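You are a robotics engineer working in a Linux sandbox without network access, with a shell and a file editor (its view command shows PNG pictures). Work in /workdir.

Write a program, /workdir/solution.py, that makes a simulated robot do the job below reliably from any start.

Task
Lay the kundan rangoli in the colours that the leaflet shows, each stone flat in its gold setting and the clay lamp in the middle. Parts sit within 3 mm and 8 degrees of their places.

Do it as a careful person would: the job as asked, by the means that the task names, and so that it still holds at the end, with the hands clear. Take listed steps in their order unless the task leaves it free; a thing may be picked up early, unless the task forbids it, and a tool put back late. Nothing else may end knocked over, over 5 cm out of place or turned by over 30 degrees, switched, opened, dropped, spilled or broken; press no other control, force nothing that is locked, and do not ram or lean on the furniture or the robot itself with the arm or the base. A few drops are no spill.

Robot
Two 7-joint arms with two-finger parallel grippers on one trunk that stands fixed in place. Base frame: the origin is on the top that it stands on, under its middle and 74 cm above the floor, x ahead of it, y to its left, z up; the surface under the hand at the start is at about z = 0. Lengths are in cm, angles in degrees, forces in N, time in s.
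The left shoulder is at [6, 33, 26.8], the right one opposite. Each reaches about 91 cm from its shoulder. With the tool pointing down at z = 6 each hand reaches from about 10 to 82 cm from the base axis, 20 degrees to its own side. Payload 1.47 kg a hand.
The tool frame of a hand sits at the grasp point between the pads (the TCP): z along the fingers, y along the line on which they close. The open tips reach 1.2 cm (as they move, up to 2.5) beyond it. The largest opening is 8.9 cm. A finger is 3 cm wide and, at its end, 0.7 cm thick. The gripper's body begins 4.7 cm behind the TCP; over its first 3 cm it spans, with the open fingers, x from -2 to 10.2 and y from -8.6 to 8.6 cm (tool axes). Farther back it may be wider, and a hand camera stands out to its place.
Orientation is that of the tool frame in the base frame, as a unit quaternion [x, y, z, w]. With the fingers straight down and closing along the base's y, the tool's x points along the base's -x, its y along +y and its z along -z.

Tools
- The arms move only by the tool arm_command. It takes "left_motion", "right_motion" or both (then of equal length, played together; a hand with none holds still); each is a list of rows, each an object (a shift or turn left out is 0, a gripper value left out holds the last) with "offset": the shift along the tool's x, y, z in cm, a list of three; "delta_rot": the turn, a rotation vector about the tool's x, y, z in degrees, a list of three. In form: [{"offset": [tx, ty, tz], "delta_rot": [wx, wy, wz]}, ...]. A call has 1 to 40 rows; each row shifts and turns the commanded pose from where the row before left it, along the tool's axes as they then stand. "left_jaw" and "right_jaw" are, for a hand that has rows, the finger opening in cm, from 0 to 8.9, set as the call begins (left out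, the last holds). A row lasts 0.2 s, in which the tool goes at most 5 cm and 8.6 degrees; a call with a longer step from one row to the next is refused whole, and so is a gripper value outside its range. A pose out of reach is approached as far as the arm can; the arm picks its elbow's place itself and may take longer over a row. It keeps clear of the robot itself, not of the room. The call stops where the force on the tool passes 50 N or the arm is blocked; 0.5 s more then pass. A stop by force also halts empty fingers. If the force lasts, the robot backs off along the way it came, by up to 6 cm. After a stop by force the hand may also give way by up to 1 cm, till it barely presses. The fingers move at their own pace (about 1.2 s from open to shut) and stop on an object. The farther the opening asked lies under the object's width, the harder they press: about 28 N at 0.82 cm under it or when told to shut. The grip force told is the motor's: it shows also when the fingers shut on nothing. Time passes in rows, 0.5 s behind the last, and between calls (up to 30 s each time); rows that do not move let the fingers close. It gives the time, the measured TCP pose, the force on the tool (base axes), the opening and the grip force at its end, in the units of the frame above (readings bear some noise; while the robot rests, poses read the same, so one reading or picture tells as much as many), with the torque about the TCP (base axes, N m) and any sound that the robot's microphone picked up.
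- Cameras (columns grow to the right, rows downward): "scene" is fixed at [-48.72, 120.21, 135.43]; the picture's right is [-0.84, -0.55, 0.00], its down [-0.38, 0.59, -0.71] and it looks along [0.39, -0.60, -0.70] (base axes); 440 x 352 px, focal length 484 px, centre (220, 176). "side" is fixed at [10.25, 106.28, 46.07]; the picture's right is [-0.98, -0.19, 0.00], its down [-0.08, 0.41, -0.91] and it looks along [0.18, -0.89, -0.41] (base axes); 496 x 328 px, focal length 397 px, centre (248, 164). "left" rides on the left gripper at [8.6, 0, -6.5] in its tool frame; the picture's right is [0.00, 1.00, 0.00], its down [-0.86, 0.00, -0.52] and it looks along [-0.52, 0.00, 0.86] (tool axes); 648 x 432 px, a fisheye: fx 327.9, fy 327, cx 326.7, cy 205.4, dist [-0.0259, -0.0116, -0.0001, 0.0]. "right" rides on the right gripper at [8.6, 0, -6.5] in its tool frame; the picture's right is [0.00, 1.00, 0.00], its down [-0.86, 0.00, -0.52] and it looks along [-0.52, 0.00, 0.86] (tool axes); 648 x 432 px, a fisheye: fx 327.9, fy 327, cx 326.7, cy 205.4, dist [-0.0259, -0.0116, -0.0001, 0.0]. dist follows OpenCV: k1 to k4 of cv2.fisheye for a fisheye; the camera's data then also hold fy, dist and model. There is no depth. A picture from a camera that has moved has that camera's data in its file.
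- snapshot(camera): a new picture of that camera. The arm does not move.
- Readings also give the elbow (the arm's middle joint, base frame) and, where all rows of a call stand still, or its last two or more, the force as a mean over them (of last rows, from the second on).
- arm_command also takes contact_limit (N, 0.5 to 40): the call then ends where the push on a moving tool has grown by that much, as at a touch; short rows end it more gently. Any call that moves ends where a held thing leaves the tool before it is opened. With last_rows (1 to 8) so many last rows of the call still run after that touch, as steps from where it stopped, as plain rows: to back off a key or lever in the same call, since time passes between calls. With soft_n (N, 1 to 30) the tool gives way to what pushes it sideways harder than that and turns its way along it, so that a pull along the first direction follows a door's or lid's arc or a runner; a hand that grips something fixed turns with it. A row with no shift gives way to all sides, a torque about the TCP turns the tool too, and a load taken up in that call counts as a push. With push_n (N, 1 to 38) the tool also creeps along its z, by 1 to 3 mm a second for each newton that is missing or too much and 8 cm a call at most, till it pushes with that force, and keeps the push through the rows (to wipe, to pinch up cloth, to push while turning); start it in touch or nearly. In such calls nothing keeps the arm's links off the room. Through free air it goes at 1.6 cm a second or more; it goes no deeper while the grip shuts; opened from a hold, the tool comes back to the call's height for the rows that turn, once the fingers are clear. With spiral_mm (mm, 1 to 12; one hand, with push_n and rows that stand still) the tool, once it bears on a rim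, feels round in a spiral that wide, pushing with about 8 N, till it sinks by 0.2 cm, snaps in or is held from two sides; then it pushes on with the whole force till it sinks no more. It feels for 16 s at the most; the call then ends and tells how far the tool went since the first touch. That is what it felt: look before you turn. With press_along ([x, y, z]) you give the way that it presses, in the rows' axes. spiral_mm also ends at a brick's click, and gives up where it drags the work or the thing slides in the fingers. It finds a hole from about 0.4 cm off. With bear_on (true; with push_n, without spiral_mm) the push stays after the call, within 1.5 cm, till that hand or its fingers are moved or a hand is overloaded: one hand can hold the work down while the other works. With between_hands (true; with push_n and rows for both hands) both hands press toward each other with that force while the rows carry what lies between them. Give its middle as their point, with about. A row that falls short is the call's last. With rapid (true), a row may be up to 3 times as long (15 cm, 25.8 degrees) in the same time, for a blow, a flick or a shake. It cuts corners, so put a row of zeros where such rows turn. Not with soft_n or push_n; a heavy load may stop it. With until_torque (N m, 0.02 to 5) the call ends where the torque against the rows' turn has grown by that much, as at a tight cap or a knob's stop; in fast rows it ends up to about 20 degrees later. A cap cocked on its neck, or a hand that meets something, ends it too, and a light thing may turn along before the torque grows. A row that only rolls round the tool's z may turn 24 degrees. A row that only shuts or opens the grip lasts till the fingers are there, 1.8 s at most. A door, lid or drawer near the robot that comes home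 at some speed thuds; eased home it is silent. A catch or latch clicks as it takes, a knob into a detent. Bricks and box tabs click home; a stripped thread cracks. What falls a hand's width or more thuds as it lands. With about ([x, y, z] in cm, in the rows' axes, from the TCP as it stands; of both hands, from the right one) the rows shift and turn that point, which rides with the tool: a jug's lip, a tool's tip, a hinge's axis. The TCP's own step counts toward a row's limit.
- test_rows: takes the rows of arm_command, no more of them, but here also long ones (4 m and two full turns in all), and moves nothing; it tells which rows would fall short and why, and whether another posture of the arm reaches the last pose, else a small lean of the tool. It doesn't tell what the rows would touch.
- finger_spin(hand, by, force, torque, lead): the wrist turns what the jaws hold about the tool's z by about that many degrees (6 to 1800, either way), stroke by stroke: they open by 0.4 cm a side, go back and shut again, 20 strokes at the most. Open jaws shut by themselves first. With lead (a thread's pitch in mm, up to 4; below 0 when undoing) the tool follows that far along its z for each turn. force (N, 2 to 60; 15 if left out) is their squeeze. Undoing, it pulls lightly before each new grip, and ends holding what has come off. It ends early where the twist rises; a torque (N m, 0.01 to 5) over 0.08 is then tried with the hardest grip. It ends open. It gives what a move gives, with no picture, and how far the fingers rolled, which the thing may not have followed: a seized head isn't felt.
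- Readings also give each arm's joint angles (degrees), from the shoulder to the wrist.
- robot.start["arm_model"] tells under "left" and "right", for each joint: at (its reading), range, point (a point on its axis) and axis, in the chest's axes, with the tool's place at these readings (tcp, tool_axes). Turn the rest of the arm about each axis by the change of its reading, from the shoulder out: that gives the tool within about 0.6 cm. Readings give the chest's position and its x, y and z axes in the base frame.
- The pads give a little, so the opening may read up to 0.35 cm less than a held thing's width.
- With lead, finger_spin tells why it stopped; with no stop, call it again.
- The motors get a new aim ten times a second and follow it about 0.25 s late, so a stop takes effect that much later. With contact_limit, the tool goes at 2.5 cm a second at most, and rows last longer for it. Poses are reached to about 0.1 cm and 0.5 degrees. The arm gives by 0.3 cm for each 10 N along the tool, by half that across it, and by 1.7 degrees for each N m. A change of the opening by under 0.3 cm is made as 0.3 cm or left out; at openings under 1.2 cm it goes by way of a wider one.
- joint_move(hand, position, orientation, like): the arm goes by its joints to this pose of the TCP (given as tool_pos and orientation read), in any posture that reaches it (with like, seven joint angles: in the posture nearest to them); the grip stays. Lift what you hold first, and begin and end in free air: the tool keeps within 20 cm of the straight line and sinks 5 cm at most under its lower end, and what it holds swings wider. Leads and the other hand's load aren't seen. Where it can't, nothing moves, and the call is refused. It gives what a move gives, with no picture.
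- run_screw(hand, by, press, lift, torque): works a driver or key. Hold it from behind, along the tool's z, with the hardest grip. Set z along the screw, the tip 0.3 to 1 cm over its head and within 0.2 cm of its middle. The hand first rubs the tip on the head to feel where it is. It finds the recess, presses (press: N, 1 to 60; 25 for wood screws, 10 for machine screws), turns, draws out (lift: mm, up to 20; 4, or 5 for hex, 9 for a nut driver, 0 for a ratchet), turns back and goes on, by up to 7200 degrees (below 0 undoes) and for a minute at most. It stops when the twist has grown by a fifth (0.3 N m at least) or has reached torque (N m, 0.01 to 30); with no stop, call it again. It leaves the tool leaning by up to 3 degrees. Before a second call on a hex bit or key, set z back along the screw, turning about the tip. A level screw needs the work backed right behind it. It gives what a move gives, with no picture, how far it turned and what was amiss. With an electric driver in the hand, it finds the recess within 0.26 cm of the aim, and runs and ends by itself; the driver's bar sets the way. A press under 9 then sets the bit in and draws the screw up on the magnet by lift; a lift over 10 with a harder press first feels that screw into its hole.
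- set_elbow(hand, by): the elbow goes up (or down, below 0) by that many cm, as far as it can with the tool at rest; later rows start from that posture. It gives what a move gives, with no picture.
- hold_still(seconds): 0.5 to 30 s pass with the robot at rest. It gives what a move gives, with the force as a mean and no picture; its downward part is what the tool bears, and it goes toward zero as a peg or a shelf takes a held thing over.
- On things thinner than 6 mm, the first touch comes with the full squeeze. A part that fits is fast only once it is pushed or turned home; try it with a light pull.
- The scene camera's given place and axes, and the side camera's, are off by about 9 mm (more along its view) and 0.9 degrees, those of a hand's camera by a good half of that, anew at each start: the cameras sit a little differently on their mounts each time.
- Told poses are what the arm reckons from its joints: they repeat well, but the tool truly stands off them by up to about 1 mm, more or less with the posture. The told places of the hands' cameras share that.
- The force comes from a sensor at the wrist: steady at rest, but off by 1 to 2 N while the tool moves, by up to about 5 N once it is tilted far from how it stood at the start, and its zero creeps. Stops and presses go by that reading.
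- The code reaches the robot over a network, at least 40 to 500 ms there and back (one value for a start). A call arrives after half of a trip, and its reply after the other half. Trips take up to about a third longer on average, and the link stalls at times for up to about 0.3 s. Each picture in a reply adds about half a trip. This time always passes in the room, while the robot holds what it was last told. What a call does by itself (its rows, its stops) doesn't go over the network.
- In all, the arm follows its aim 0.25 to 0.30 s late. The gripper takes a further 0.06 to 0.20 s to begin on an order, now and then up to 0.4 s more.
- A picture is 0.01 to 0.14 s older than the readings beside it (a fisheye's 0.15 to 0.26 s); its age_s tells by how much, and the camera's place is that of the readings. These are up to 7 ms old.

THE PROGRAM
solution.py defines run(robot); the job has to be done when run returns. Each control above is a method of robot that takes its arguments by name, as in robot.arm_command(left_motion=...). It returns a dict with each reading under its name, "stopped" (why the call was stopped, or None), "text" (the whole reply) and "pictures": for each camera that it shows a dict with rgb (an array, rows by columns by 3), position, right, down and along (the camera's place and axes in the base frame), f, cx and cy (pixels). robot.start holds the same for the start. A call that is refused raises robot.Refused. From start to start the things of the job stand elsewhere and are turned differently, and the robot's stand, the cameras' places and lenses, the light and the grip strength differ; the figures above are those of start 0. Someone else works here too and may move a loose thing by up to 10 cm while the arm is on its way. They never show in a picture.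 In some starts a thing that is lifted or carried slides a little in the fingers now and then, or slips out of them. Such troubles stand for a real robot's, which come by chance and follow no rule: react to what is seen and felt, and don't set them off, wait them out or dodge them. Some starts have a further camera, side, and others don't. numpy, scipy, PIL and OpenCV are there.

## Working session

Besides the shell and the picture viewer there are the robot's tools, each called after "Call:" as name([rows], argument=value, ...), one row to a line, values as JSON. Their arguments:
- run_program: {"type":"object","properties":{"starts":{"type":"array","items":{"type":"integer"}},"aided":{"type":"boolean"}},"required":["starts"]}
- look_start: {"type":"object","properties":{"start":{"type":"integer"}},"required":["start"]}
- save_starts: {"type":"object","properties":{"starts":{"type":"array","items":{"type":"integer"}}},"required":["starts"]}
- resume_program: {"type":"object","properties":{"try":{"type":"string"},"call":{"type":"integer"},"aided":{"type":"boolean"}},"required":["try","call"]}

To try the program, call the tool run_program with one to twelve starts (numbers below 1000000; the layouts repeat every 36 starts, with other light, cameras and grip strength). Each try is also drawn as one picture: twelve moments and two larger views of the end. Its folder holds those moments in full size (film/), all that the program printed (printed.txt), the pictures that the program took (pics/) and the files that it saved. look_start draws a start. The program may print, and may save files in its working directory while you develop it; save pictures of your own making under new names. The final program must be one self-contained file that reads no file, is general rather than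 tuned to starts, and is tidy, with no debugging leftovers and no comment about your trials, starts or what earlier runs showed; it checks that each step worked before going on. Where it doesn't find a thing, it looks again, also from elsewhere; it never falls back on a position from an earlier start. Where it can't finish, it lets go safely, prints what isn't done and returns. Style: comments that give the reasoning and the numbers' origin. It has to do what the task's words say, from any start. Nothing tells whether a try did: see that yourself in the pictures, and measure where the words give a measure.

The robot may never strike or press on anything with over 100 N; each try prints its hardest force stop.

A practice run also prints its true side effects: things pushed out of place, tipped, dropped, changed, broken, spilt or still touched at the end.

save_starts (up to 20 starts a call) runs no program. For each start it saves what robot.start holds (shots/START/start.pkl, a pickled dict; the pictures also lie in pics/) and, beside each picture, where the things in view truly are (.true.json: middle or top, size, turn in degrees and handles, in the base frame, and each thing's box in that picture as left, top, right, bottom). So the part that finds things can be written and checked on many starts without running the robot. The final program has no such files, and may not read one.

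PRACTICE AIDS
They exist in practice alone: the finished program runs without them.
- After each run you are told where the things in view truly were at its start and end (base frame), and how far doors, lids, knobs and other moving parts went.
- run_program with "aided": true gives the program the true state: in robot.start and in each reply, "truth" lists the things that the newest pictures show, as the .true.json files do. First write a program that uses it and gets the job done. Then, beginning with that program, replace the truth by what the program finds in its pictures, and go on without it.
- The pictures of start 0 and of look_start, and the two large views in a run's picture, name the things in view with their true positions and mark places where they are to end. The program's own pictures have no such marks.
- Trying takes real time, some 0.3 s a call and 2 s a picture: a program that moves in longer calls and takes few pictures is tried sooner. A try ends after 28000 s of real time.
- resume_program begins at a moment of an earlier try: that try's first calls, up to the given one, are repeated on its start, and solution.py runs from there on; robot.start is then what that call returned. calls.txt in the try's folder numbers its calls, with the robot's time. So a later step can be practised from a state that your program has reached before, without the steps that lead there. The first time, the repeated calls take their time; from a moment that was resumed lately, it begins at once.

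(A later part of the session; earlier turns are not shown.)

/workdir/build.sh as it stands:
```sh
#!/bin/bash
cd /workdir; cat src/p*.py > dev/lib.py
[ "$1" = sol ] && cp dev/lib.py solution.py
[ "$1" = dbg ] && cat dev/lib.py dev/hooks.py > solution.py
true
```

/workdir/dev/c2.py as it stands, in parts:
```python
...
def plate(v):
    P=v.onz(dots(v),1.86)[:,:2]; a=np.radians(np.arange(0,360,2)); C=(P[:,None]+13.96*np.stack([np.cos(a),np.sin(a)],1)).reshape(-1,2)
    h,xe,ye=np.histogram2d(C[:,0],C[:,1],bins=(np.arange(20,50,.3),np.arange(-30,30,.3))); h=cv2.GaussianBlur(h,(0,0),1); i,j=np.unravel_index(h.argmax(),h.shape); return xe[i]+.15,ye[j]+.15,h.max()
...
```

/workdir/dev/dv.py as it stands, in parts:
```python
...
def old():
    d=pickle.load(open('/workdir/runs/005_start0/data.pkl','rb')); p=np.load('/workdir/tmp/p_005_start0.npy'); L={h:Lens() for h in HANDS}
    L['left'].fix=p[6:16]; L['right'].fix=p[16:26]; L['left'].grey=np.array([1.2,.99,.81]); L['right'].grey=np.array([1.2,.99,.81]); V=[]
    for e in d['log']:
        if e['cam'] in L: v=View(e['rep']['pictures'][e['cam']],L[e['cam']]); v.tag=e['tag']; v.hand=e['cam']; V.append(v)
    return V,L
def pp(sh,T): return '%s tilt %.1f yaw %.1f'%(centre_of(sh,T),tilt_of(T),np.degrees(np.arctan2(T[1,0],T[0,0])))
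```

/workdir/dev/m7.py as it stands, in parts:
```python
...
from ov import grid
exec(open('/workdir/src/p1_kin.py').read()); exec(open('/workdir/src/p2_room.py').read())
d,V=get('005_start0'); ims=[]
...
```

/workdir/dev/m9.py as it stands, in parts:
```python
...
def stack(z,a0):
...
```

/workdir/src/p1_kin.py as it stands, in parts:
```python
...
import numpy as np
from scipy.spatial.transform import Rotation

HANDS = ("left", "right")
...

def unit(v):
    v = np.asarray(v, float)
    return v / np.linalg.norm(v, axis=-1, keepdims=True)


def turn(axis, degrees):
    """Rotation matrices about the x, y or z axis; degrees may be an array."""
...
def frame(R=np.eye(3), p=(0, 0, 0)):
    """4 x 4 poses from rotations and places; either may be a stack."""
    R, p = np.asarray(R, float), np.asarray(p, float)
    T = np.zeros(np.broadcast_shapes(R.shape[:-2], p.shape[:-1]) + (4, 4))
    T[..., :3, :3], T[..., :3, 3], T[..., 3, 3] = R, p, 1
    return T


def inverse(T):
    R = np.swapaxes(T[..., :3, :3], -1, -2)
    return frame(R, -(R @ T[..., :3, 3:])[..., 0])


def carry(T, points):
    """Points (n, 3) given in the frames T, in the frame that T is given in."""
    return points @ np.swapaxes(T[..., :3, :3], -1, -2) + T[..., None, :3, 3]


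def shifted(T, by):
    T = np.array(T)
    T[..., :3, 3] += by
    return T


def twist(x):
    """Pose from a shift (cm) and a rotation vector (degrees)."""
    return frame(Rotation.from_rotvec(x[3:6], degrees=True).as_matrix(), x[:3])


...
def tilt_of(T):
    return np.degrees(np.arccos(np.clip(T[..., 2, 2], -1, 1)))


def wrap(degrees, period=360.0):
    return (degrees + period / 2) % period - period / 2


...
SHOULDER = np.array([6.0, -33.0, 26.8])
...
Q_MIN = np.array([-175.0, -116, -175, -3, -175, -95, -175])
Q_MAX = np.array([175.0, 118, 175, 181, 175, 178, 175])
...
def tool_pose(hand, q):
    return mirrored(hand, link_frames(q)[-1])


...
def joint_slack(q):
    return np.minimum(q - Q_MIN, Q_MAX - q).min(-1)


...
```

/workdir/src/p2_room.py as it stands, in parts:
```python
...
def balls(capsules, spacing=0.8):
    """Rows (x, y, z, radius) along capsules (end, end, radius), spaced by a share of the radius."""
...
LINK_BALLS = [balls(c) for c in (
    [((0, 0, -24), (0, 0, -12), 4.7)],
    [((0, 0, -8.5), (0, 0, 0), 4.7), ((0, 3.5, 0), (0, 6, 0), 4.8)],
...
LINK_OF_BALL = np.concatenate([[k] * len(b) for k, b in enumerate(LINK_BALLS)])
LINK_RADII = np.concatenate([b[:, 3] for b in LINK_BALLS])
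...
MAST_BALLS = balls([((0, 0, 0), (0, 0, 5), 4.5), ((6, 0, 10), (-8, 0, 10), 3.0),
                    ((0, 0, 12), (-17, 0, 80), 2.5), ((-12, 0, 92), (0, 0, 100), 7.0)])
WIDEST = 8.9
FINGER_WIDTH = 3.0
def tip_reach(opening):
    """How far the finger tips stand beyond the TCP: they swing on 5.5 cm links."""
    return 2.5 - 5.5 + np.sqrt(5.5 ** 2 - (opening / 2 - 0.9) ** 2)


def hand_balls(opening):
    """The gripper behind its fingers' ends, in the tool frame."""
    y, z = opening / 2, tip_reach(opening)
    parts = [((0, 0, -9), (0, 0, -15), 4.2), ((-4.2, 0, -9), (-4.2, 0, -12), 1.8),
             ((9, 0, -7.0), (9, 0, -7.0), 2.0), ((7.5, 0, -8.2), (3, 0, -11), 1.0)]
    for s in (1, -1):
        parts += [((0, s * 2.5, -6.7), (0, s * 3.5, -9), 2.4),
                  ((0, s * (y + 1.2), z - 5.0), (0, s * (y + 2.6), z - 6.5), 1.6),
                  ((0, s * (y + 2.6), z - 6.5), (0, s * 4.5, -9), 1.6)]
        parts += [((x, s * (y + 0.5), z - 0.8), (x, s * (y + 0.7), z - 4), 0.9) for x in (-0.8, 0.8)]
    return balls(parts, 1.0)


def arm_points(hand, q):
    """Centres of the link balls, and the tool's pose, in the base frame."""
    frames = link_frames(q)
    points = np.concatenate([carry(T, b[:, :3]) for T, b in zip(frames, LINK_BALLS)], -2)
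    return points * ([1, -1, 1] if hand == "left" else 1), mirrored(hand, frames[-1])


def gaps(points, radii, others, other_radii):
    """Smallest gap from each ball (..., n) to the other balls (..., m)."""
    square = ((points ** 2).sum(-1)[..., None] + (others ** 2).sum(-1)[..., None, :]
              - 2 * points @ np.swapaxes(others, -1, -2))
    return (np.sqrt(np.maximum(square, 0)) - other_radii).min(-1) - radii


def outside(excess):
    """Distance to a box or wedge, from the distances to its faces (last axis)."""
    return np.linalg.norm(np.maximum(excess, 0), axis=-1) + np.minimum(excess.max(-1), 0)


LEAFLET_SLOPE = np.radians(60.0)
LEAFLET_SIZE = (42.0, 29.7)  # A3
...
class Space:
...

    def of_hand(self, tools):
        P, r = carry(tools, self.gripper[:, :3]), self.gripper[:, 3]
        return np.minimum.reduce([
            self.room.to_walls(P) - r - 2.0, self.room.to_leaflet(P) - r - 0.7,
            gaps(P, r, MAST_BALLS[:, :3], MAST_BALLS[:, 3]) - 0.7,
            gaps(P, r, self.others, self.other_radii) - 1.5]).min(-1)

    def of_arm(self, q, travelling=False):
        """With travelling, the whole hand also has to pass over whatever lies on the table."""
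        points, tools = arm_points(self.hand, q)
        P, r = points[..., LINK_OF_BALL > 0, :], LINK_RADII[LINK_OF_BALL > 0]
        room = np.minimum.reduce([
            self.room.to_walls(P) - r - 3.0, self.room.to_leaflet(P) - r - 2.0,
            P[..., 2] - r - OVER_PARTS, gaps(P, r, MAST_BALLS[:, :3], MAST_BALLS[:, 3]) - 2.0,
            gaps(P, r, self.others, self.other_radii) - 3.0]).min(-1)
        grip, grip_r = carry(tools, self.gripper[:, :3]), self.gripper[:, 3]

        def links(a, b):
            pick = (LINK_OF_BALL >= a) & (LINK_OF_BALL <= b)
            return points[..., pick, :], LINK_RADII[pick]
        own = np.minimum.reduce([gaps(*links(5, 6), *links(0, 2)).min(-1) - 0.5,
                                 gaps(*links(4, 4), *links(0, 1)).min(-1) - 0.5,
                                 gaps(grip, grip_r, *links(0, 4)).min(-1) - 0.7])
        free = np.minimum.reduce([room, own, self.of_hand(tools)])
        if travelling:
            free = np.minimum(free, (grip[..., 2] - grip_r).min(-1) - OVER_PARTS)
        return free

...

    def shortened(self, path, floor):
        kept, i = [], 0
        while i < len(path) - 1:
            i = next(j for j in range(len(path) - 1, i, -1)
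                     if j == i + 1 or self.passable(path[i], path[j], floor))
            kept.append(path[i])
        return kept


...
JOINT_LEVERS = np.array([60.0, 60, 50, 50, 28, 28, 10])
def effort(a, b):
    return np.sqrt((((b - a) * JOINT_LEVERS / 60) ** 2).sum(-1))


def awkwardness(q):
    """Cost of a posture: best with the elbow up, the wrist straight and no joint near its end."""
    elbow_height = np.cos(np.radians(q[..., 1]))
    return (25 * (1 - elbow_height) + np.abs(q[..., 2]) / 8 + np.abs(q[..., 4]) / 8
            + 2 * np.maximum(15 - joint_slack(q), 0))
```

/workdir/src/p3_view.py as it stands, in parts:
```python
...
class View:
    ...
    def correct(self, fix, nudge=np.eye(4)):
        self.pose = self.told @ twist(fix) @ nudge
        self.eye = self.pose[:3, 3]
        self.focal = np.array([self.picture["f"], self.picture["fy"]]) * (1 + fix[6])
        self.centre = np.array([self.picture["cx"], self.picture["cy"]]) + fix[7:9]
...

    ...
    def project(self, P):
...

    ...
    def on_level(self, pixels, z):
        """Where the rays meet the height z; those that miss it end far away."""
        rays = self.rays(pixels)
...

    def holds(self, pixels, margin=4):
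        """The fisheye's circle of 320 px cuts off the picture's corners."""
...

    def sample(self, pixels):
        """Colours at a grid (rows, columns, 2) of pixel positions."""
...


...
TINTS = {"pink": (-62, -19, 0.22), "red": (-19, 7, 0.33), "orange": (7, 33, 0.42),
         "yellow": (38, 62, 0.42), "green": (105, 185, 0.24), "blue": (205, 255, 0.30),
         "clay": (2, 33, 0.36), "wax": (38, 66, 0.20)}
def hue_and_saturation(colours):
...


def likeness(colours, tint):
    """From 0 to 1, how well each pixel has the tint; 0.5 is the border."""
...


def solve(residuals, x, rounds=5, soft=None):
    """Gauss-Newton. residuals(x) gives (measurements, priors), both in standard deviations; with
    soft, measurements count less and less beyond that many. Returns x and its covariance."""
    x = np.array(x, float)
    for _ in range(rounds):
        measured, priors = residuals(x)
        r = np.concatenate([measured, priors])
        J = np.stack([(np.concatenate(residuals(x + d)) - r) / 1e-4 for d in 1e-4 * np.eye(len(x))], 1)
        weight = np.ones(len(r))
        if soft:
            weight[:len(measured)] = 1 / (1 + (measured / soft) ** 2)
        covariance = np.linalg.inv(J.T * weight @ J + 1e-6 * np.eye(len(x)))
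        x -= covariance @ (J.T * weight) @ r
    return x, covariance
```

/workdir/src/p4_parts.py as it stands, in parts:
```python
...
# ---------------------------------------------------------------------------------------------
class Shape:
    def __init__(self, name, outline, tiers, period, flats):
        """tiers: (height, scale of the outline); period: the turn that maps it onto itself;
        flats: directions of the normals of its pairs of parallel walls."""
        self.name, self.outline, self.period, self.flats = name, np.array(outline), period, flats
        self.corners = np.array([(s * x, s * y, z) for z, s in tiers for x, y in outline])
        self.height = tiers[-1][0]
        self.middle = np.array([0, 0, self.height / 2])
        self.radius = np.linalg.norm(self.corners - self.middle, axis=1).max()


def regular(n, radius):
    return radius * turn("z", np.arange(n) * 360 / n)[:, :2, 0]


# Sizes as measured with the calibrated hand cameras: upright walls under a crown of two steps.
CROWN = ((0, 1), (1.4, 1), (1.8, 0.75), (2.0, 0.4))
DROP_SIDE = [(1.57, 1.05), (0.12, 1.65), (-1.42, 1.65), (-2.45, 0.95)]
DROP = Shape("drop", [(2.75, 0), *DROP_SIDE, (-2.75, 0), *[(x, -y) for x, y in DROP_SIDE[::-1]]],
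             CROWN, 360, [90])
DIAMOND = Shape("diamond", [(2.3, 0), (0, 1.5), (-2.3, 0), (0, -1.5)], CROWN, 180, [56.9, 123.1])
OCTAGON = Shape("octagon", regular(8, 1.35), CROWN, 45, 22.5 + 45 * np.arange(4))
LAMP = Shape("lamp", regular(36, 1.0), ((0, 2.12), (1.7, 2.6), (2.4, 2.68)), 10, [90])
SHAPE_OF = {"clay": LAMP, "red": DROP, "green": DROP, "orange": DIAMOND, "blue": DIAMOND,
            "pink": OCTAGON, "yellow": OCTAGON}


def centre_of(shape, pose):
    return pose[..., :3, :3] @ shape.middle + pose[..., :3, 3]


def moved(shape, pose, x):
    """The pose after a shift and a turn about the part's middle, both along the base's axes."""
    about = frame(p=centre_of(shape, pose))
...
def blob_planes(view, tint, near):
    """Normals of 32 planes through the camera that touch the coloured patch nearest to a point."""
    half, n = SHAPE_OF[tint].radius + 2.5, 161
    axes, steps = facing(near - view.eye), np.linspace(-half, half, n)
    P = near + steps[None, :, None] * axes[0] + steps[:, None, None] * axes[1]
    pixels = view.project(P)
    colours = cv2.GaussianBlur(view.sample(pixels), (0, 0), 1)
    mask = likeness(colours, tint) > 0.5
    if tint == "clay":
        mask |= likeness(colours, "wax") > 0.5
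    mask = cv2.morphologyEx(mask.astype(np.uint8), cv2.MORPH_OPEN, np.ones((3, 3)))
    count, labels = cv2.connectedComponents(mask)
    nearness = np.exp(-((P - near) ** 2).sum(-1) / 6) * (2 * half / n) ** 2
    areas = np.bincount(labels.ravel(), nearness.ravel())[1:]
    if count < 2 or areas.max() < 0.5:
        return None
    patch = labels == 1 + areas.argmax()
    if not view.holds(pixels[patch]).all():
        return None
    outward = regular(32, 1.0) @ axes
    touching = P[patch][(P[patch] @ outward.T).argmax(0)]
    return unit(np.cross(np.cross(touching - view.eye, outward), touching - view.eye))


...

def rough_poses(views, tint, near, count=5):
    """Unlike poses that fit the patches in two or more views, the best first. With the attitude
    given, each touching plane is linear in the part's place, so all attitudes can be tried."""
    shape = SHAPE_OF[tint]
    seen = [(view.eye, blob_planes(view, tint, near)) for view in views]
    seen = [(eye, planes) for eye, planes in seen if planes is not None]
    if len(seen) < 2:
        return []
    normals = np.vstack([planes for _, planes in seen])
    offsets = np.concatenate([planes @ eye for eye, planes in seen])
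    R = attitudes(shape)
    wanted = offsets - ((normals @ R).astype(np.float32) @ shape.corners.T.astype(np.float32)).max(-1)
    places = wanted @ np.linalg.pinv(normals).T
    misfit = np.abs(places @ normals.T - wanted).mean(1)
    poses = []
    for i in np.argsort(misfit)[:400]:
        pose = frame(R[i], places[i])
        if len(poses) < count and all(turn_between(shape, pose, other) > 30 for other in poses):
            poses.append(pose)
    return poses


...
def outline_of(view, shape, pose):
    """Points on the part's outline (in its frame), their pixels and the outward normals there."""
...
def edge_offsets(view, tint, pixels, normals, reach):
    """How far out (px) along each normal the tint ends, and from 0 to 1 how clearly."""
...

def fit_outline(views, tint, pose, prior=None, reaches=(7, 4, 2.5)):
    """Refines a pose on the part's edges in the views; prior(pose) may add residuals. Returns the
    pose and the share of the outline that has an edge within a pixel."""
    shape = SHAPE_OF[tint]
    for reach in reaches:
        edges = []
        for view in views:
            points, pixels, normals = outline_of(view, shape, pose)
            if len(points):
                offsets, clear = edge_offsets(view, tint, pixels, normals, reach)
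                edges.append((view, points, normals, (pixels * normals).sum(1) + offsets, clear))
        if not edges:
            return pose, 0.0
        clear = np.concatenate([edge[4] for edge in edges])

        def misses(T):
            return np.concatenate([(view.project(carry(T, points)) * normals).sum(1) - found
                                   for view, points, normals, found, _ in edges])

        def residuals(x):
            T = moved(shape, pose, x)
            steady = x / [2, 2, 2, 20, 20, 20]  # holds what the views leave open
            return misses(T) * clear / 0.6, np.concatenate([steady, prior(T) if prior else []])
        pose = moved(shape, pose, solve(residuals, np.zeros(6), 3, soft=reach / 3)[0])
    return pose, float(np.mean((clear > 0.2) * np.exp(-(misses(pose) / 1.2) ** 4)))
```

```bash
cd /workdir; python3 - <<'E'
s=open('src/p2_room.py').read()
s=s.replace("""    [((0, 0, -24), (0, 0, -12), 4.7)],""","""    [((0, 0, -24), (0, 0, -12), 4.7), ((-7, -1.5, -24), (-7, 1.5, -24), 2.0)],""")
a=s.index("def hand_balls(opening):"); b=s.index("def arm_points")
s=s[:a]+'''def body_balls(opening):
    """The gripper behind its fingers, in the tool frame: wrist, housing, camera and knuckles."""
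    parts = [((0, 0, -10), (0, 0, -15), 4.2), ((0, -4, -16), (0, 4, -16), 1.8),
             ((-4.2, 0, -9), (-4.2, 0, -12), 1.8), ((0, -3.5, -7), (0, 3.5, -7), 2.3),
             ((9.3, 0, -7.8), (9.3, 0, -7.8), 2.3), ((8, 0, -9), (3.7, 0, -12), 1.1)]
    for s in (1, -1):
        knuckle = (0, s * (4.8 + opening / 3), -3.45 - 0.35 * opening)
        parts += [((0, s * (opening / 2 + 1.3), tip_reach(opening) - 5.2), knuckle, 1.3),
                  (knuckle, (0, s * 4.5, -9), 1.3)]
    return balls(parts, 1.0)


def finger_points(opening):
    """Points on the last 3 cm of both fingers, which thicken from 0.7 cm at their ends."""
    across = np.linspace(-FINGER_WIDTH / 2, FINGER_WIDTH / 2, 7)
    return np.array([(x, s * (opening / 2 + out), tip_reach(opening) - up) for x in across for s in (1, -1)
                     for out, up in ((0, 0), (0.7, 0), (0, 1), (0.85, 1), (1.0, 2), (1.15, 3))])


def hand_balls(opening):
    y, z = opening / 2, tip_reach(opening)
    fingers = [((x, s * (y + 0.4), z - 0.6), (x, s * (y + 0.7), z - 4), 0.9) for x in (-0.9, 0.9) for s in (1, -1)]
    return np.vstack([body_balls(opening), balls(fingers, 1.3)])


'''+s[b:]
a=s.index("LEAFLET_SLOPE ="); b=s.index("    def of_hand")
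s=s[:a]+'''def to_cylinder(P, centre, radius, top):
    return outside(np.stack([np.linalg.norm(P[..., :2] - centre, axis=-1) - radius, P[..., 2] - top], -1))


# Measured by touch and with the calibrated hand cameras.
LEAFLET_SLOPE = np.radians(60.0)
LEAFLET_SIZE = (42.0, 29.7)  # A3
MAT_TOP = 0.9
PLATE_TOP, PLATE_RADIUS = 1.86, 14.5
RIM_HEIGHT = 0.4  # of the gold settings


class Room:
    """The plate and what stands round it, all square to the robot's base. The offsets from the
    plate only tell where to look: each is measured before the work begins."""

    def __init__(self, plate):
        self.plate = plate
        x, y = plate[:2, 3]
        self.right_wall, self.front_wall = y - 69.0, x + 38.5
        self.leaflet_foot = np.array([x + 18.4, y])  # the middle of the sheet's lower edge
        self.mat = [x - 16.0, x + 16.0, y - 40.0, y + 40.0]  # x from, x to, y from, y to

    def to_walls(self, P):
        return np.minimum(P[..., 1] - self.right_wall, self.front_wall - P[..., 0])

    def to_leaflet(self, P):
        """The sheet and the prop behind it, taken as one wedge up to the wall."""
        x, y, z = P[..., 0] - self.leaflet_foot[0], P[..., 1] - self.leaflet_foot[1], P[..., 2]
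        face = np.maximum(z * np.cos(LEAFLET_SLOPE) - x * np.sin(LEAFLET_SLOPE),
                          z - LEAFLET_SIZE[1] * np.sin(LEAFLET_SLOPE) - 0.5)
        return outside(np.stack([face, np.abs(y) - LEAFLET_SIZE[0] / 2], -1))

    def to_mat(self, P):
        x0, x1, y0, y1 = self.mat
        return outside(np.stack([np.abs(P[..., 0] - (x0 + x1) / 2) - (x1 - x0) / 2,
                                 np.abs(P[..., 1] - (y0 + y1) / 2) - (y1 - y0) / 2,
                                 P[..., 2] - MAT_TOP], -1))

    def to_ground(self, P, rims=RIM_HEIGHT):
        """Distance to whatever a part can lie on: table, mat, plate and the arms' flanges."""
        return np.minimum.reduce([
            P[..., 2], self.to_mat(P), to_cylinder(P, self.plate[:2, 3], PLATE_RADIUS, PLATE_TOP + rims),
            to_cylinder(np.abs(P), np.abs(SHOULDER[:2]), 6.3, 1.2)])

    def level_at(self, place):
        """Height of the ground under a point."""
        if np.linalg.norm(place[:2] - self.plate[:2, 3]) < PLATE_RADIUS:
            return PLATE_TOP
        return MAT_TOP if self.to_mat(place * [1, 1, 0]) < 0 else 0.0

    def in_sight(self, eyes, target):
        """Whether neither the leaflet nor the mast nor an arm's column hides the target."""
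        P = np.linspace(eyes, np.broadcast_to(target, eyes.shape), 24, axis=-2)
        clear = np.minimum.reduce([self.to_leaflet(P), gaps(P, 0, MAST_BALLS[:, :3], MAST_BALLS[:, 3]),
                                   to_cylinder(np.abs(P), np.abs(SHOULDER[:2]), 4.7, 30)])
        return clear.min(-1) > np.minimum(2.0, clear[..., -1] - 0.3)


OVER_PARTS = 6.5  # 1.8 cm over the highest thing, the lamp's wick on the plate


class Space:
    """Clearance of one arm while the other stands still. Each figure has its safety margin taken
    off, so that anything over 0 is free. load: a ball round what the hand holds, or None."""

    def __init__(self, room, hand, other_q, opening, load=None):
        self.room, self.hand = room, hand
        self.gripper = hand_balls(opening) if load is None else np.vstack([hand_balls(opening), load])
        points, tool = arm_points(other_than(hand), other_q)
        wide = hand_balls(WIDEST)
        self.others = np.vstack([points, carry(tool, wide[:, :3])])
        self.other_radii = np.concatenate([LINK_RADII, wide[:, 3]])

    def headroom(self, tools):
        """How far the whole hand is over whatever lies on the table."""
        return (carry(tools, self.gripper[:, :3])[..., 2] - self.gripper[:, 3]).min(-1) - OVER_PARTS

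'''+s[b:]
a=s.index("    def of_arm"); b=s.index("    def shortened")
s=s[:a]+'''    def of_arm(self, q):
        points, tools = arm_points(self.hand, q)

        def links(first, last):
            pick = (LINK_OF_BALL >= first) & (LINK_OF_BALL <= last)
            return points[..., pick, :], LINK_RADII[pick]
        P, r = links(1, 6)
        distances = [self.room.to_walls(P) - r - 3.0, self.room.to_leaflet(P) - r - 2.0,
                     P[..., 2] - r - OVER_PARTS, gaps(P, r, MAST_BALLS[:, :3], MAST_BALLS[:, 3]) - 2.0,
                     gaps(P, r, self.others, self.other_radii) - 3.0,
                     gaps(*links(5, 6), *links(0, 2)) - 0.5, gaps(*links(4, 4), *links(0, 1)) - 0.5,
                     gaps(carry(tools, self.gripper[:, :3]), self.gripper[:, 3], *links(0, 4)) - 0.7]
        return np.minimum(np.concatenate(distances, -1).min(-1), self.of_hand(tools))

    def passable(self, a, b, floor):
        q = np.linspace(a, b, int((np.abs(b - a) * JOINT_LEVERS).sum() / 170) + 3)  # steps of 3 cm
        return self.headroom(tool_pose(self.hand, q)).min() >= 0 and self.of_arm(q).min() >= floor

    def route(self, start, goal, rng):
        """Postures to go through, straight if possible, else by two trees grown toward each other."""
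        # An end that is itself inside a margin may be left or reached at that clearance.
        floor = min(0.0, self.of_arm(np.array([start, goal])).min() - 0.2)
        if self.passable(start, goal, floor):
            return [goal]
        trees = [[[start]], [[goal]]]
        for attempt in range(600):
            grown, other = trees[attempt % 2], trees[1 - attempt % 2]
            spread = 8 + attempt / 5
            aim = start + rng.random() * (goal - start) + rng.normal(0, spread, 7)
            branch = min(grown, key=lambda path: effort(path[-1], aim))
            step = branch[-1] + (aim - branch[-1]) * min(1, 60 / effort(branch[-1], aim))
            step = np.clip(step, Q_MIN + 8, Q_MAX - 8)
            if not self.passable(branch[-1], step, floor):
                continue
            grown.append(branch + [step])
            meeting = min(other, key=lambda path: effort(path[-1], step))
            if self.passable(step, meeting[-1], floor):
                path = grown[-1] + meeting[::-1]
                return self.shortened(path if attempt % 2 == 0 else path[::-1], floor)
        return None

'''+s[b:]
a=s.index("def awkwardness")
s=s[:a]+'''def awkwardness(q):
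    """Cost of a posture: best with the elbow up and bent, the wrist straight and no joint near its end."""
    return (25 * (1 - np.cos(np.radians(q[..., 1]))) + np.abs(q[..., 2]) / 8 + np.abs(q[..., 4]) / 8
            + np.maximum(55 - q[..., 3], 0) / 2 + 2 * np.maximum(15 - joint_slack(q), 0))
'''
open('src/p2_room.py','w').write(s)

s=open('src/p1_kin.py').read()
s=s.replace('''def unit(v):''','''def other_than(hand):
    return HANDS[1 - HANDS.index(hand)]


def unit(v):''',1).replace("from scipy.spatial.transform","from scipy.spatial import ConvexHull\nfrom scipy.spatial.transform")
open('src/p1_kin.py','w').write(s)

s=open('src/p3_view.py').read()
s=s.replace('"yellow": (38, 62, 0.42)','"yellow": (42, 64, 0.42)')
open('src/p3_view.py','w').write(s)

s=open('src/p4_parts.py').read()
a=s.index("class Shape:"); b=s.index("SHAPE_OF =")
s=s[:a]+'''class Shape:
    def __init__(self, name, outline, tiers, period, flats, face):
        """tiers: (height, scale of the outline); period: the turn that maps it onto itself;
        flats: directions of the normals of its pairs of parallel walls; face: the patch that such
        a pair has in common, as its middle's x, half its length, and its lower and upper z."""
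        self.name, self.period, self.flats, self.face = name, period, flats, face
        self.corners = np.array([(s * x, s * y, z) for z, s in tiers for x, y in outline])
        self.middle = np.array([0, 0, tiers[-1][0] / 2])
        self.radius = np.linalg.norm(outline, axis=1).max() * max(s for _, s in tiers)
        self.width = np.ptp(self.corners @ turn("z", flats[0])[:, 0])
        hull = ConvexHull(self.corners)
        self.planes = np.unique(hull.equations.round(3), axis=0)
        # Points all over it, to tell how near it comes to an edge such as the mat's.
        shares = np.array([(i, j, 3 - i - j) for i in range(4) for j in range(4 - i)]) / 3
        skin = (shares @ self.corners[hull.simplices]).reshape(-1, 3)
        self.skin = skin[np.unique((skin / 0.3).round(), axis=0, return_index=True)[1]]


def regular(n, radius):
    return radius * turn("z", np.arange(n) * 360 / n)[:, :2, 0]


# Sizes as measured with the calibrated hand cameras: upright walls under a crown of two steps.
STONE = ((0, 0.88), (0.14, 1), (1.5, 1), (1.8, 0.78), (2.0, 0.48))
DROP_SIDE = [(1.53, 1.06), (0.06, 1.65), (-1.35, 1.65), (-2.45, 0.95)]
DROP = Shape("drop", [(2.75, 0), *DROP_SIDE, (-2.75, 0), *[(x, -y) for x, y in DROP_SIDE[::-1]]],
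             STONE, 360, [90], (-0.64, 0.7, 0.14, 1.5))
DIAMOND = Shape("diamond", [(2.3, 0), (0, 1.5), (-2.3, 0), (0, -1.5)],
                STONE, 180, [56.9, 123.1], (0, 0.8, 0.14, 1.5))
OCTAGON = Shape("octagon", regular(8, 1.35), STONE, 45, 22.5 + 45 * np.arange(4), (0, 0.5, 0.14, 1.5))
LAMP = Shape("lamp", regular(36, 1.0), ((0, 2.08), (1.6, 2.57), (2.3, 2.6)),
             10, 20.0 * np.arange(9), (0, 0.5, 1.2, 2.3))
'''+s[b:]
a=s.index("def fit_outline")
s=s[:a]+'''def fit_outline(views, tint, pose, prior=None, reaches=(7, 4, 2.5)):
    """Refines a pose on the part's edges in the views; prior(pose) may add residuals. Returns the
    pose and the share of the outline that has an edge within a pixel."""
    shape = SHAPE_OF[tint]
    # The arm stands up to 1 mm off its told pose, so each of several views may shift by itself.
    slack = [0.05 * view.focal[0] / np.linalg.norm(pose[:3, 3] - view.eye) * (len(views) > 1) for view in views]
    shifts = np.zeros((len(views), 2))
    for reach in reaches:
        edges, clear = [], []
        for k, view in enumerate(views):
            points, pixels, normals = outline_of(view, shape, pose)
            if len(points):
                pixels = pixels + slack[k] * shifts[k]
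                offsets, clearness = edge_offsets(view, tint, pixels, normals, reach)
                edges.append((k, points, normals, (pixels * normals).sum(1) + offsets))
                clear.append(clearness)
        if not edges:
            return pose, 0.0
        clear = np.concatenate(clear)

        def misses(T, by):
            return np.concatenate([((views[k].project(carry(T, points)) + slack[k] * by[k]) * normals).sum(1) - found
                                   for k, points, normals, found in edges])

        def residuals(x):
            T = moved(shape, pose, x)
            steady = x[:6] / [2, 2, 2, 20, 20, 20]  # holds what the views leave open
            return misses(T, x[6:].reshape(-1, 2)) * clear, np.concatenate([steady, x[6:], prior(T) if prior else []])
        x = solve(residuals, np.concatenate([np.zeros(6), shifts.ravel()]), 3, soft=reach / 4)
        pose, shifts = moved(shape, pose, x), x[6:].reshape(-1, 2)
    return pose, float(np.mean((clear > 0.2) * np.exp(-misses(pose, shifts) ** 2)))


def resting(room, shape, flat):
    """The prior of a part that touches the ground, and with flat lies level on it."""
    def prior(T):
        gap = room.to_ground(carry(T, shape.corners if flat else shape.skin), rims=0).min()
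        return [gap / 0.08, *(T[:2, 2] / 0.005 if flat else [])]
    return prior


def lying_pose(views, tint, near, room):
    """Pose of a part that lies near a point, whether it lies level, and the fit's score."""
    shape = SHAPE_OF[tint]
    rough = rough_poses(views, tint, near)
    if not rough:
        return None, False, 0.0
    # From above, the crown hardly shows in the outline, but a stone on its crown stands 4 mm
    # higher than an upright one. So each guess is scored by its gap to the ground, too.
    tries = [(pose, False) for pose in rough]
    for pose in rough:
        if tilt_of(pose) < 40:
            yaw = np.degrees(np.arctan2(pose[1, 0] - pose[0, 1], pose[0, 0] + pose[1, 1]))
            level = frame(turn("z", yaw), centre_of(shape, pose) - shape.middle)
            tries.append((level, True))
    found = []
    for pose, flat in tries:
        prior = resting(room, shape, flat)
        pose, score = fit_outline(views, tint, pose, prior)
        score *= np.exp(-(prior(pose)[0] / 3) ** 2)
        found.append((score + 0.04 * flat, pose, flat, score))
    return max(found, key=lambda entry: entry[0])[1:]


def sightings(view, room):
    """(tint, place, range) of the parts that a view shows on the table."""
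    pixels = np.stack(np.meshgrid(*[np.arange(n, dtype=float) for n in view.size]), -1)
    ranges = cv2.resize(np.linalg.norm(view.on_level(pixels[::4, ::4], 2.0) - view.eye, axis=-1), view.size)
    usable = view.holds(pixels, 2) & (ranges < min(70, 2.2 * (view.eye[2] - 2)))
    colours = cv2.GaussianBlur(view.colours, (0, 0), 0.8)
    found = []
    for tint, shape in SHAPE_OF.items():
        mask = likeness(colours, tint) > 0.5
        if tint == "clay":
            mask |= likeness(colours, "wax") > 0.5
        # Highlights are holes in a patch; rims, dots and the plate's red edge are too thin for a part.
        mask = (mask & usable).astype(np.uint8)
        outlines = cv2.findContours(mask, cv2.RETR_CCOMP, cv2.CHAIN_APPROX_SIMPLE)[0]
        for outline in outlines:
            x, y = outline[0, 0]
            if cv2.contourArea(outline) * (ranges[y, x] / view.focal[0]) ** 2 < 1.5:
                cv2.drawContours(mask, [outline], -1, 1, -1)
        depth = cv2.distanceTransform(np.pad(mask, 1), cv2.DIST_L2, 5)[1:-1, 1:-1] * ranges / view.focal[0]
        core = depth > (1.85 if shape is LAMP else 0.7)
        count, _, _, middles = cv2.connectedComponentsWithStats(core.astype(np.uint8))
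        for pixel in middles[1:count]:
            place = view.on_level(pixel, room.level_at(view.on_level(pixel, 1.5)) + shape.middle[2])
            sight = np.linspace(view.eye, place, 60)
            distance = np.linalg.norm(place - view.eye)
            whole = view.holds(pixel, shape.radius * view.focal[0] / distance)
            of_lamp = any(t == "clay" and np.linalg.norm(p - place) < 3.3 for t, p, _ in found)
            if whole and room.to_leaflet(sight).min() > 0.6 and room.to_walls(place) > 0 and not of_lamp:
                found.append((tint, place, distance))
    return found
'''
s=s.replace("half, n = SHAPE_OF[tint].radius + 2.5, 161","half, n = SHAPE_OF[tint].radius + 3, 161")
s=s.replace("def rough_poses(views, tint, near, count=5)","def rough_poses(views, tint, near, count=4)")
open('src/p4_parts.py','w').write(s)
s=open('src/p3_view.py').read()
s=s.replace("soft, measurements count less and less beyond that many. Returns x and its covariance.","soft, measurements count less and less beyond that many.")
s=s.replace("""        covariance = np.linalg.inv(J.T * weight @ J + 1e-6 * np.eye(len(x)))
        x -= covariance @ (J.T * weight) @ r
    return x, covariance""","""        x -= np.linalg.solve(J.T * weight @ J + 1e-6 * np.eye(len(x)), J.T * weight @ r)
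    return x""")
open('src/p3_view.py','w').write(s)
E
cat > src/p5_plate.py <<'E'


# ---------------------------------------------------------------------------------------------
# The plate. Its two rings of red dots are the measuring marks: they calibrate the cameras, and
# they show where a setting is in the very picture that shows the part over it.
# ---------------------------------------------------------------------------------------------
DOTS = np.pad(np.vstack([regular(72, 13.96), regular(24, 3.118)]), ((0, 0), (0, 1)))
# The leaflet's steps: shape, radius of its middle on the plate, and the directions of its settings.
STEPS = ((LAMP, 0.0, [0]), (DROP, 6.95, range(30, 360, 60)),
         (DIAMOND, 10.72, range(0, 360, 60)), (OCTAGON, 12.32, range(30, 360, 60)))


def red_dots(view, plate, half):
    """Centres of small red spots within half (cm) of the plate's middle, in its frame."""
    scale = 12 if half < 20 else 8  # px per cm of the view from above
    steps = np.arange(-half, half, 1 / scale)
    grid = np.stack(np.meshgrid(steps, steps, [0.0]), -1)[:, :, 0]
    pixels = view.project(carry(plate, grid))
    r, g, b = np.moveaxis(np.log(cv2.GaussianBlur(view.sample(pixels), (0, 0), 0.8) + 6), -1, 0)
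    disc = cv2.getStructuringElement(cv2.MORPH_ELLIPSE, (scale + 1, scale + 1))
    red = cv2.morphologyEx(r - g, cv2.MORPH_TOPHAT, disc)
    peak = cv2.dilate(red, np.ones((scale // 2 + 1,) * 2))
    weight = np.maximum(red - 0.5 * peak, 0) * (peak > 0.14)
    count, labels, boxes, _ = cv2.connectedComponentsWithStats((weight > 0).astype(np.uint8))

    def mean(values):
        return np.bincount(labels.ravel(), (weight * values).ravel()) / (np.bincount(labels.ravel(), weight.ravel()) + 1e-9)
    small = (boxes[:, 2:4].max(1) < 0.8 * scale) & (boxes[:, 4] > 3)
    keep = small & (mean(g - b) < 0.6 * mean(r - g) + 0.1) & (mean(view.holds(pixels, 8)) > 0.999) & (mean(r) > 3.7)
    return np.stack([mean(grid[..., 0]), mean(grid[..., 1]), np.zeros(count)], 1)[keep]


def most_voted(points, cell):
    """The place (x, y) where the most points lie."""
    edges = [np.arange(low - 2 * cell, high + 3 * cell, cell) for low, high in zip(points.min(0), points.max(0))]
    votes = cv2.GaussianBlur(np.histogram2d(points[:, 0], points[:, 1], edges[:2])[0], (0, 0), 1.2)
    i, j = np.unravel_index(votes.argmax(), votes.shape)
    return np.array([edges[0][i], edges[1][j]]) + cell / 2


def find_plate(view):
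    """The plate's rough pose from a view that shows most of it, else None."""
    ahead = frame(p=view.on_level(view.centre, PLATE_TOP))
    spots = carry(ahead, red_dots(view, ahead, 36))[:, :2]
    if len(spots) < 30:
        return None
    middle = most_voted((spots[:, None] + regular(240, 13.96)).reshape(-1, 2), 0.2)
    spokes = (spots - middle) @ [1, 1j]
    spokes = spokes[np.abs(np.abs(spokes) - 13.96) < 0.6]
    if len(spokes) < 30:
        return None
    # The painted petals point at the diamonds' settings. The dots, 5 degrees apart, refine that.
    ring = np.array([np.pad(regular(120, r), ((0, 0), (0, 1))) for r in (5.0, 5.5, 6.0)])
    saturation = hue_and_saturation(view.sample(view.project(ring + [*middle, PLATE_TOP])))[1].mean(0)
    petals = np.angle(saturation @ np.exp(6j * np.radians(3 * np.arange(120))), deg=True) / 6
    fine = np.angle((np.exp(72j * np.angle(spokes))).sum(), deg=True) / 72
    return frame(turn("z", petals + wrap(fine - petals, 5)), [*middle, PLATE_TOP])


def matched_dots(view, plate, search):
    """The plate's dots that a view shows and their pixels; the plate may be off by search (cm)."""
    spots = red_dots(view, plate, PLATE_RADIUS + search)
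    shifts = (spots[:, None] - DOTS).reshape(-1, 3)
    shifts = shifts[np.linalg.norm(shifts, axis=1) < search]
    if len(shifts) == 0:
        return DOTS[:0], np.zeros((0, 2))
    distances = np.linalg.norm(spots[:, None, :2] - most_voted(shifts, 0.08) - DOTS[:, :2], axis=-1)
    near = distances.min(0) < 0.35
    return DOTS[near], view.project(carry(plate, spots[distances.argmin(0)[near]]))


DOT_NOISE = 0.25  # px


def plate_in_view(view, plate, search=0.6):
    """The plate's pose as this one view has it, or None if too few dots fit."""
    dots, pixels = matched_dots(view, plate, search)
    if len(dots) < 10:
        return None

    def pose(x):
        return view.pose @ twist(x) @ inverse(view.pose) @ plate

    def residuals(x):
        return (view.project(carry(pose(x), dots)) - pixels).ravel() / DOT_NOISE, x / ([search / 3] * 3 + [0.15] * 3)
    x = solve(residuals, solve(residuals, np.zeros(6), 2), 4, soft=2)
    return pose(x) if (np.abs(residuals(x)[0]).reshape(-1, 2).max(1) < 4).sum() >= 10 else None


def calibrate(views, plate):
    """Fits the views' lens and the plate's pose to the dots; returns that pose, or None.

    The views have to differ much in their turn: that tells the mount's errors from the plate's."""
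    lens = views[0].lens
    lens_spread = np.array([0.7] * 3 + [0.6] * 3 + [0.01, 3, 3, 0.01])
    arm_spread = np.tile([0.05] * 3 + [0.08] * 3, len(views))
    x = np.zeros(14 + 6 * len(views))

    def arrange(x):
        for view, nudge in zip(views, x[14:].reshape(-1, 6)):
            view.correct(x[4:14], twist(nudge))
        return shifted(plate @ frame(turn("z", x[3])), x[:3])

    def residuals(x):
        pose = arrange(x)
        misses = [view.project(carry(pose, dots)) - pixels for view, (dots, pixels) in zip(views, matches)]
        return np.vstack(misses).ravel() / DOT_NOISE, np.concatenate(
            [[(pose[2, 3] - PLATE_TOP) / 0.02], x[4:14] / lens_spread, x[14:] / arm_spread])
    for search, soft in ((2.5, 12), (2.5, 4), (0.6, 2)):
        x[14:] = 0
        pose = arrange(x)
        matches = [matched_dots(view, pose, search) for view in views]
        x = solve(residuals, x, 4, soft)
    misses = np.abs(residuals(x)[0])
    if len(misses) < 300 or np.median(misses) > 2:
        return None
    lens.fix, x[14:] = x[4:14], 0
    return arrange(x)


def mat_colour(view, plate):
    """The colour of the mat beside the plate, scaled to a mean of 1."""
    P = plate[:3, 3] * [1, 1, 0] + [[(x, y, MAT_TOP) for x in range(-12, 13)] for y in (-24, -21, -18, 18, 21, 24)]
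    pixels = view.project(P)
    colours = (view.sample(pixels) * view.lens.grey)[view.holds(pixels)]
    colours = colours[colours.mean(1) > np.median(colours.mean(1)) / 2]
    return np.median(colours / colours.mean(1, keepdims=True), 0)


def wood_edge(views, axis, expected, span, z, wood_side):
    """Where the wooden top is cut off along an axis, within 8 cm of where that is expected.
    wood_side is 1 if the wood lies beyond the edge, else -1. Returns None if no edge shows."""
    offsets = np.arange(-9, 9, 0.1)
    across, along = np.meshgrid(expected + offsets, np.linspace(*span, 30))
    P = np.stack([across, along, np.full_like(across, z)] if axis == 0 else [along, across, np.full_like(across, z)], -1)
    evidence = np.zeros(len(offsets))
    for view in views:
        pixels = view.project(P)
        colours = view.sample(pixels) + 6
        warmth = np.clip(np.log(colours[..., 0] / colours[..., 2]), -0.05, 0.2)
        step = cv2.filter2D(warmth, -1, wood_side * np.sign(np.arange(-8, 9.0))[None] / 8)
        good = view.holds(pixels) & (colours.mean(-1) > 40) & (np.linalg.norm(P - view.eye, axis=-1) < 70)
        evidence += (step * cv2.erode(good.astype(np.uint8), np.ones((1, 17)))).sum(0)
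    return expected + offsets[evidence.argmax()] if evidence.max() > 0.6 else None


def measure_room(views, room):
    """Moves the mat's edges and the walls to where the views show them."""
    x0, x1, y0, y1 = room.mat
    for k, (expected, span) in enumerate(zip(room.mat, [(y0, y1)] * 2 + [(x0, x1)] * 2)):
        # Only from over the mat is its edge seen without its side.
        over = [view for view in views if (view.eye[k // 2] - expected) * (-1) ** k > 0]
        edge = wood_edge(over, k // 2, expected, span, MAT_TOP, -(-1) ** k)
        room.mat[k] = expected if edge is None else edge
    right = wood_edge(views, 1, room.right_wall, (x0, room.front_wall), 0, 1)
    front = wood_edge(views, 0, room.front_wall, (room.right_wall, y1), 0, -1)
    room.right_wall = room.right_wall if right is None else right
    room.front_wall = room.front_wall if front is None else front


# The leaflet's picture FROM ABOVE: its middle (to the right, up the sheet) and its radius.
PLAN_AT, PLAN_RADIUS = (12.5, 7.07), 5.15


def on_leaflet(foot, xy):
    """Where points of the plate (x away from the robot, y to its left) are in that picture."""
    right, up = PLAN_AT[0] - xy[..., 1], PLAN_AT[1] + xy[..., 0]
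    return np.stack([foot[..., 0] + up * np.cos(LEAFLET_SLOPE), foot[..., 1] - right,
                     up * np.sin(LEAFLET_SLOPE) + 0 * foot[..., 0]], -1)


def read_leaflet(view, foot):
    """The leaflet's true foot, and {(shape, direction): tint} for the stones; None if unclear."""
    def brightness(feet, radius):
        return np.log(view.sample(view.project(on_leaflet(feet[:, None], regular(40, radius)))).mean(-1) + 6)
    # The picture is a dark disc on white paper.
    for reach, cell in ((6.0, 0.25), (0.3, 0.05)):
        feet = foot + np.mgrid[-reach:reach:cell, -reach:reach:cell].reshape(2, -1).T
        contrast = brightness(feet, PLAN_RADIUS + 0.15) - brightness(feet, PLAN_RADIUS - 0.15)
        foot = feet[np.clip(contrast, -0.4, 0.4).mean(1).argmax()]
    tints = {}
    for shape, radius, directions in STEPS[1:]:
        for direction in directions:
            spot = (radius * turn("z", direction)[:2, 0] + regular(8, 0.5)) * PLAN_RADIUS / PLATE_RADIUS
            colours = view.sample(view.project(on_leaflet(foot, spot[None])))
            hue, saturation = hue_and_saturation(np.median(colours, 1, keepdims=True))
            offs = {tint: abs(wrap(hue.item() - np.mean(TINTS[tint][:2])))
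                    for tint in SHAPE_OF if SHAPE_OF[tint] is shape}
            tint = min(offs, key=offs.get)
            if offs[tint] > 35 or saturation.item() < 0.15:
                return None
            tints[shape, direction] = tint
    return foot, tints
E
./build.sh; cat > dev/s4.py <<'E'
from dv import *
import time
V,L=old()
for h in HANDS:
    print(h,'old',L[h].fix); L[h].fix=np.zeros(10); L[h].grey=np.ones(3); W=[View(v.picture,L[h]) for v in V if v.tag=='plate' and v.hand==h]; t=time.time()
    P=find_plate(W[0]); print('rough',pp(LAMP,P),time.time()-t); L[h].grey=mat_colour(W[0],P); print(L[h].grey); W=[View(v.picture,L[h]) for v in W]
    print([len(matched_dots(v,P,2.5)[0]) for v in W])
    P=calibrate(W,P); print(P[:3,3],pp(LAMP,P),L[h].fix,time.time()-t,[len(matched_dots(v,P,.6)[0]) for v in W])
    for v in W: print((plate_in_view(v,P)-P)[:3,3],end=' ')
    print()
V=[(View(v.picture,L[v.hand]),v.tag) for v in V]; room=Room(P); print(room.mat,room.right_wall,room.front_wall); t=time.time(); measure_room([v for v,g in V if g=='plate'],room); print(np.array(room.mat),room.right_wall,room.front_wall,time.time()-t)
t=time.time()
for v,g in V[:8]:
    r=read_leaflet(v,room.leaflet_foot); print(r and (r[0],''.join(c[0] for c in r[1].values())),end='; ')
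print(time.time()-t)
for i in (1,7,8,31,36): t=time.time(); print(i,[(a,p.round(1).tolist()[:2]) for a,p,d in sightings(V[i][0],room)],round(time.time()-t,2))
for tag,X,t in (('drop',[37.3,37.1,1.9],'green'),('oct2',[46.2,43.7,1.9],'yellow'),('dia',[50.1,52.1,1.9],'blue'),('lamp',[31.1,-15.7,2.1],'clay')):
    W=[v for v,g in V if g==tag]
    for pair in ((0,1),(1,2),(0,4),(2,3)):
        t0=time.time(); T,flat,s=lying_pose([W[i] for i in pair],t,np.array(X)+.5,room); print(tag,pair,pp(SHAPE_OF[t],T),flat,round(s,2),round(time.time()-t0,2))
E
cd dev; python3 s4.py
```

```text
left old [ 0.43 -0.07 -0.44 -0.04  0.18  0.27  0.    0.54  0.12 -0.  ]
rough [34.83 16.5   3.01] tilt 0.0 yaw 0.1 0.131913423538208
[1.23 1.   0.77]
[75, 70, 65, 79, 67]
[34.55 16.98  1.86] [34.55 16.98  3.01] tilt 0.0 yaw -0.2 [ 0.45 -0.07 -0.43 -0.03  0.04  0.39  0.    0.27  0.06 -0.  ] 1.0868339538574219 [75, 67, 65, 79, 66]
[ 0.02 -0.04 -0.01] [-0.   -0.03 -0.02] [ 0.02 -0.02  0.02] [ 0.01 -0.04 -0.02] [ 0.01 -0.01  0.03] 
right old [ 0.22 -0.07 -1.1  -0.07  0.04 -0.1   0.    0.32  0.07 -0.  ]
rough [35.11 16.46  3.01] tilt 0.0 yaw -2.7 0.08719754219055176
[1.23 1.   0.77]
[23, 23, 18, 21, 17]Traceback (most recent call last):
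  File "/workdir/dev/s4.py", line 8, in <module>
    P=calibrate(W,P); print(P[:3,3],pp(LAMP,P),L[h].fix,time.time()-t,[len(matched_dots(v,P,.6)[0]) for v in W])
                            ~^^^^^^
TypeError: 'NoneType' object is not subscriptable
```

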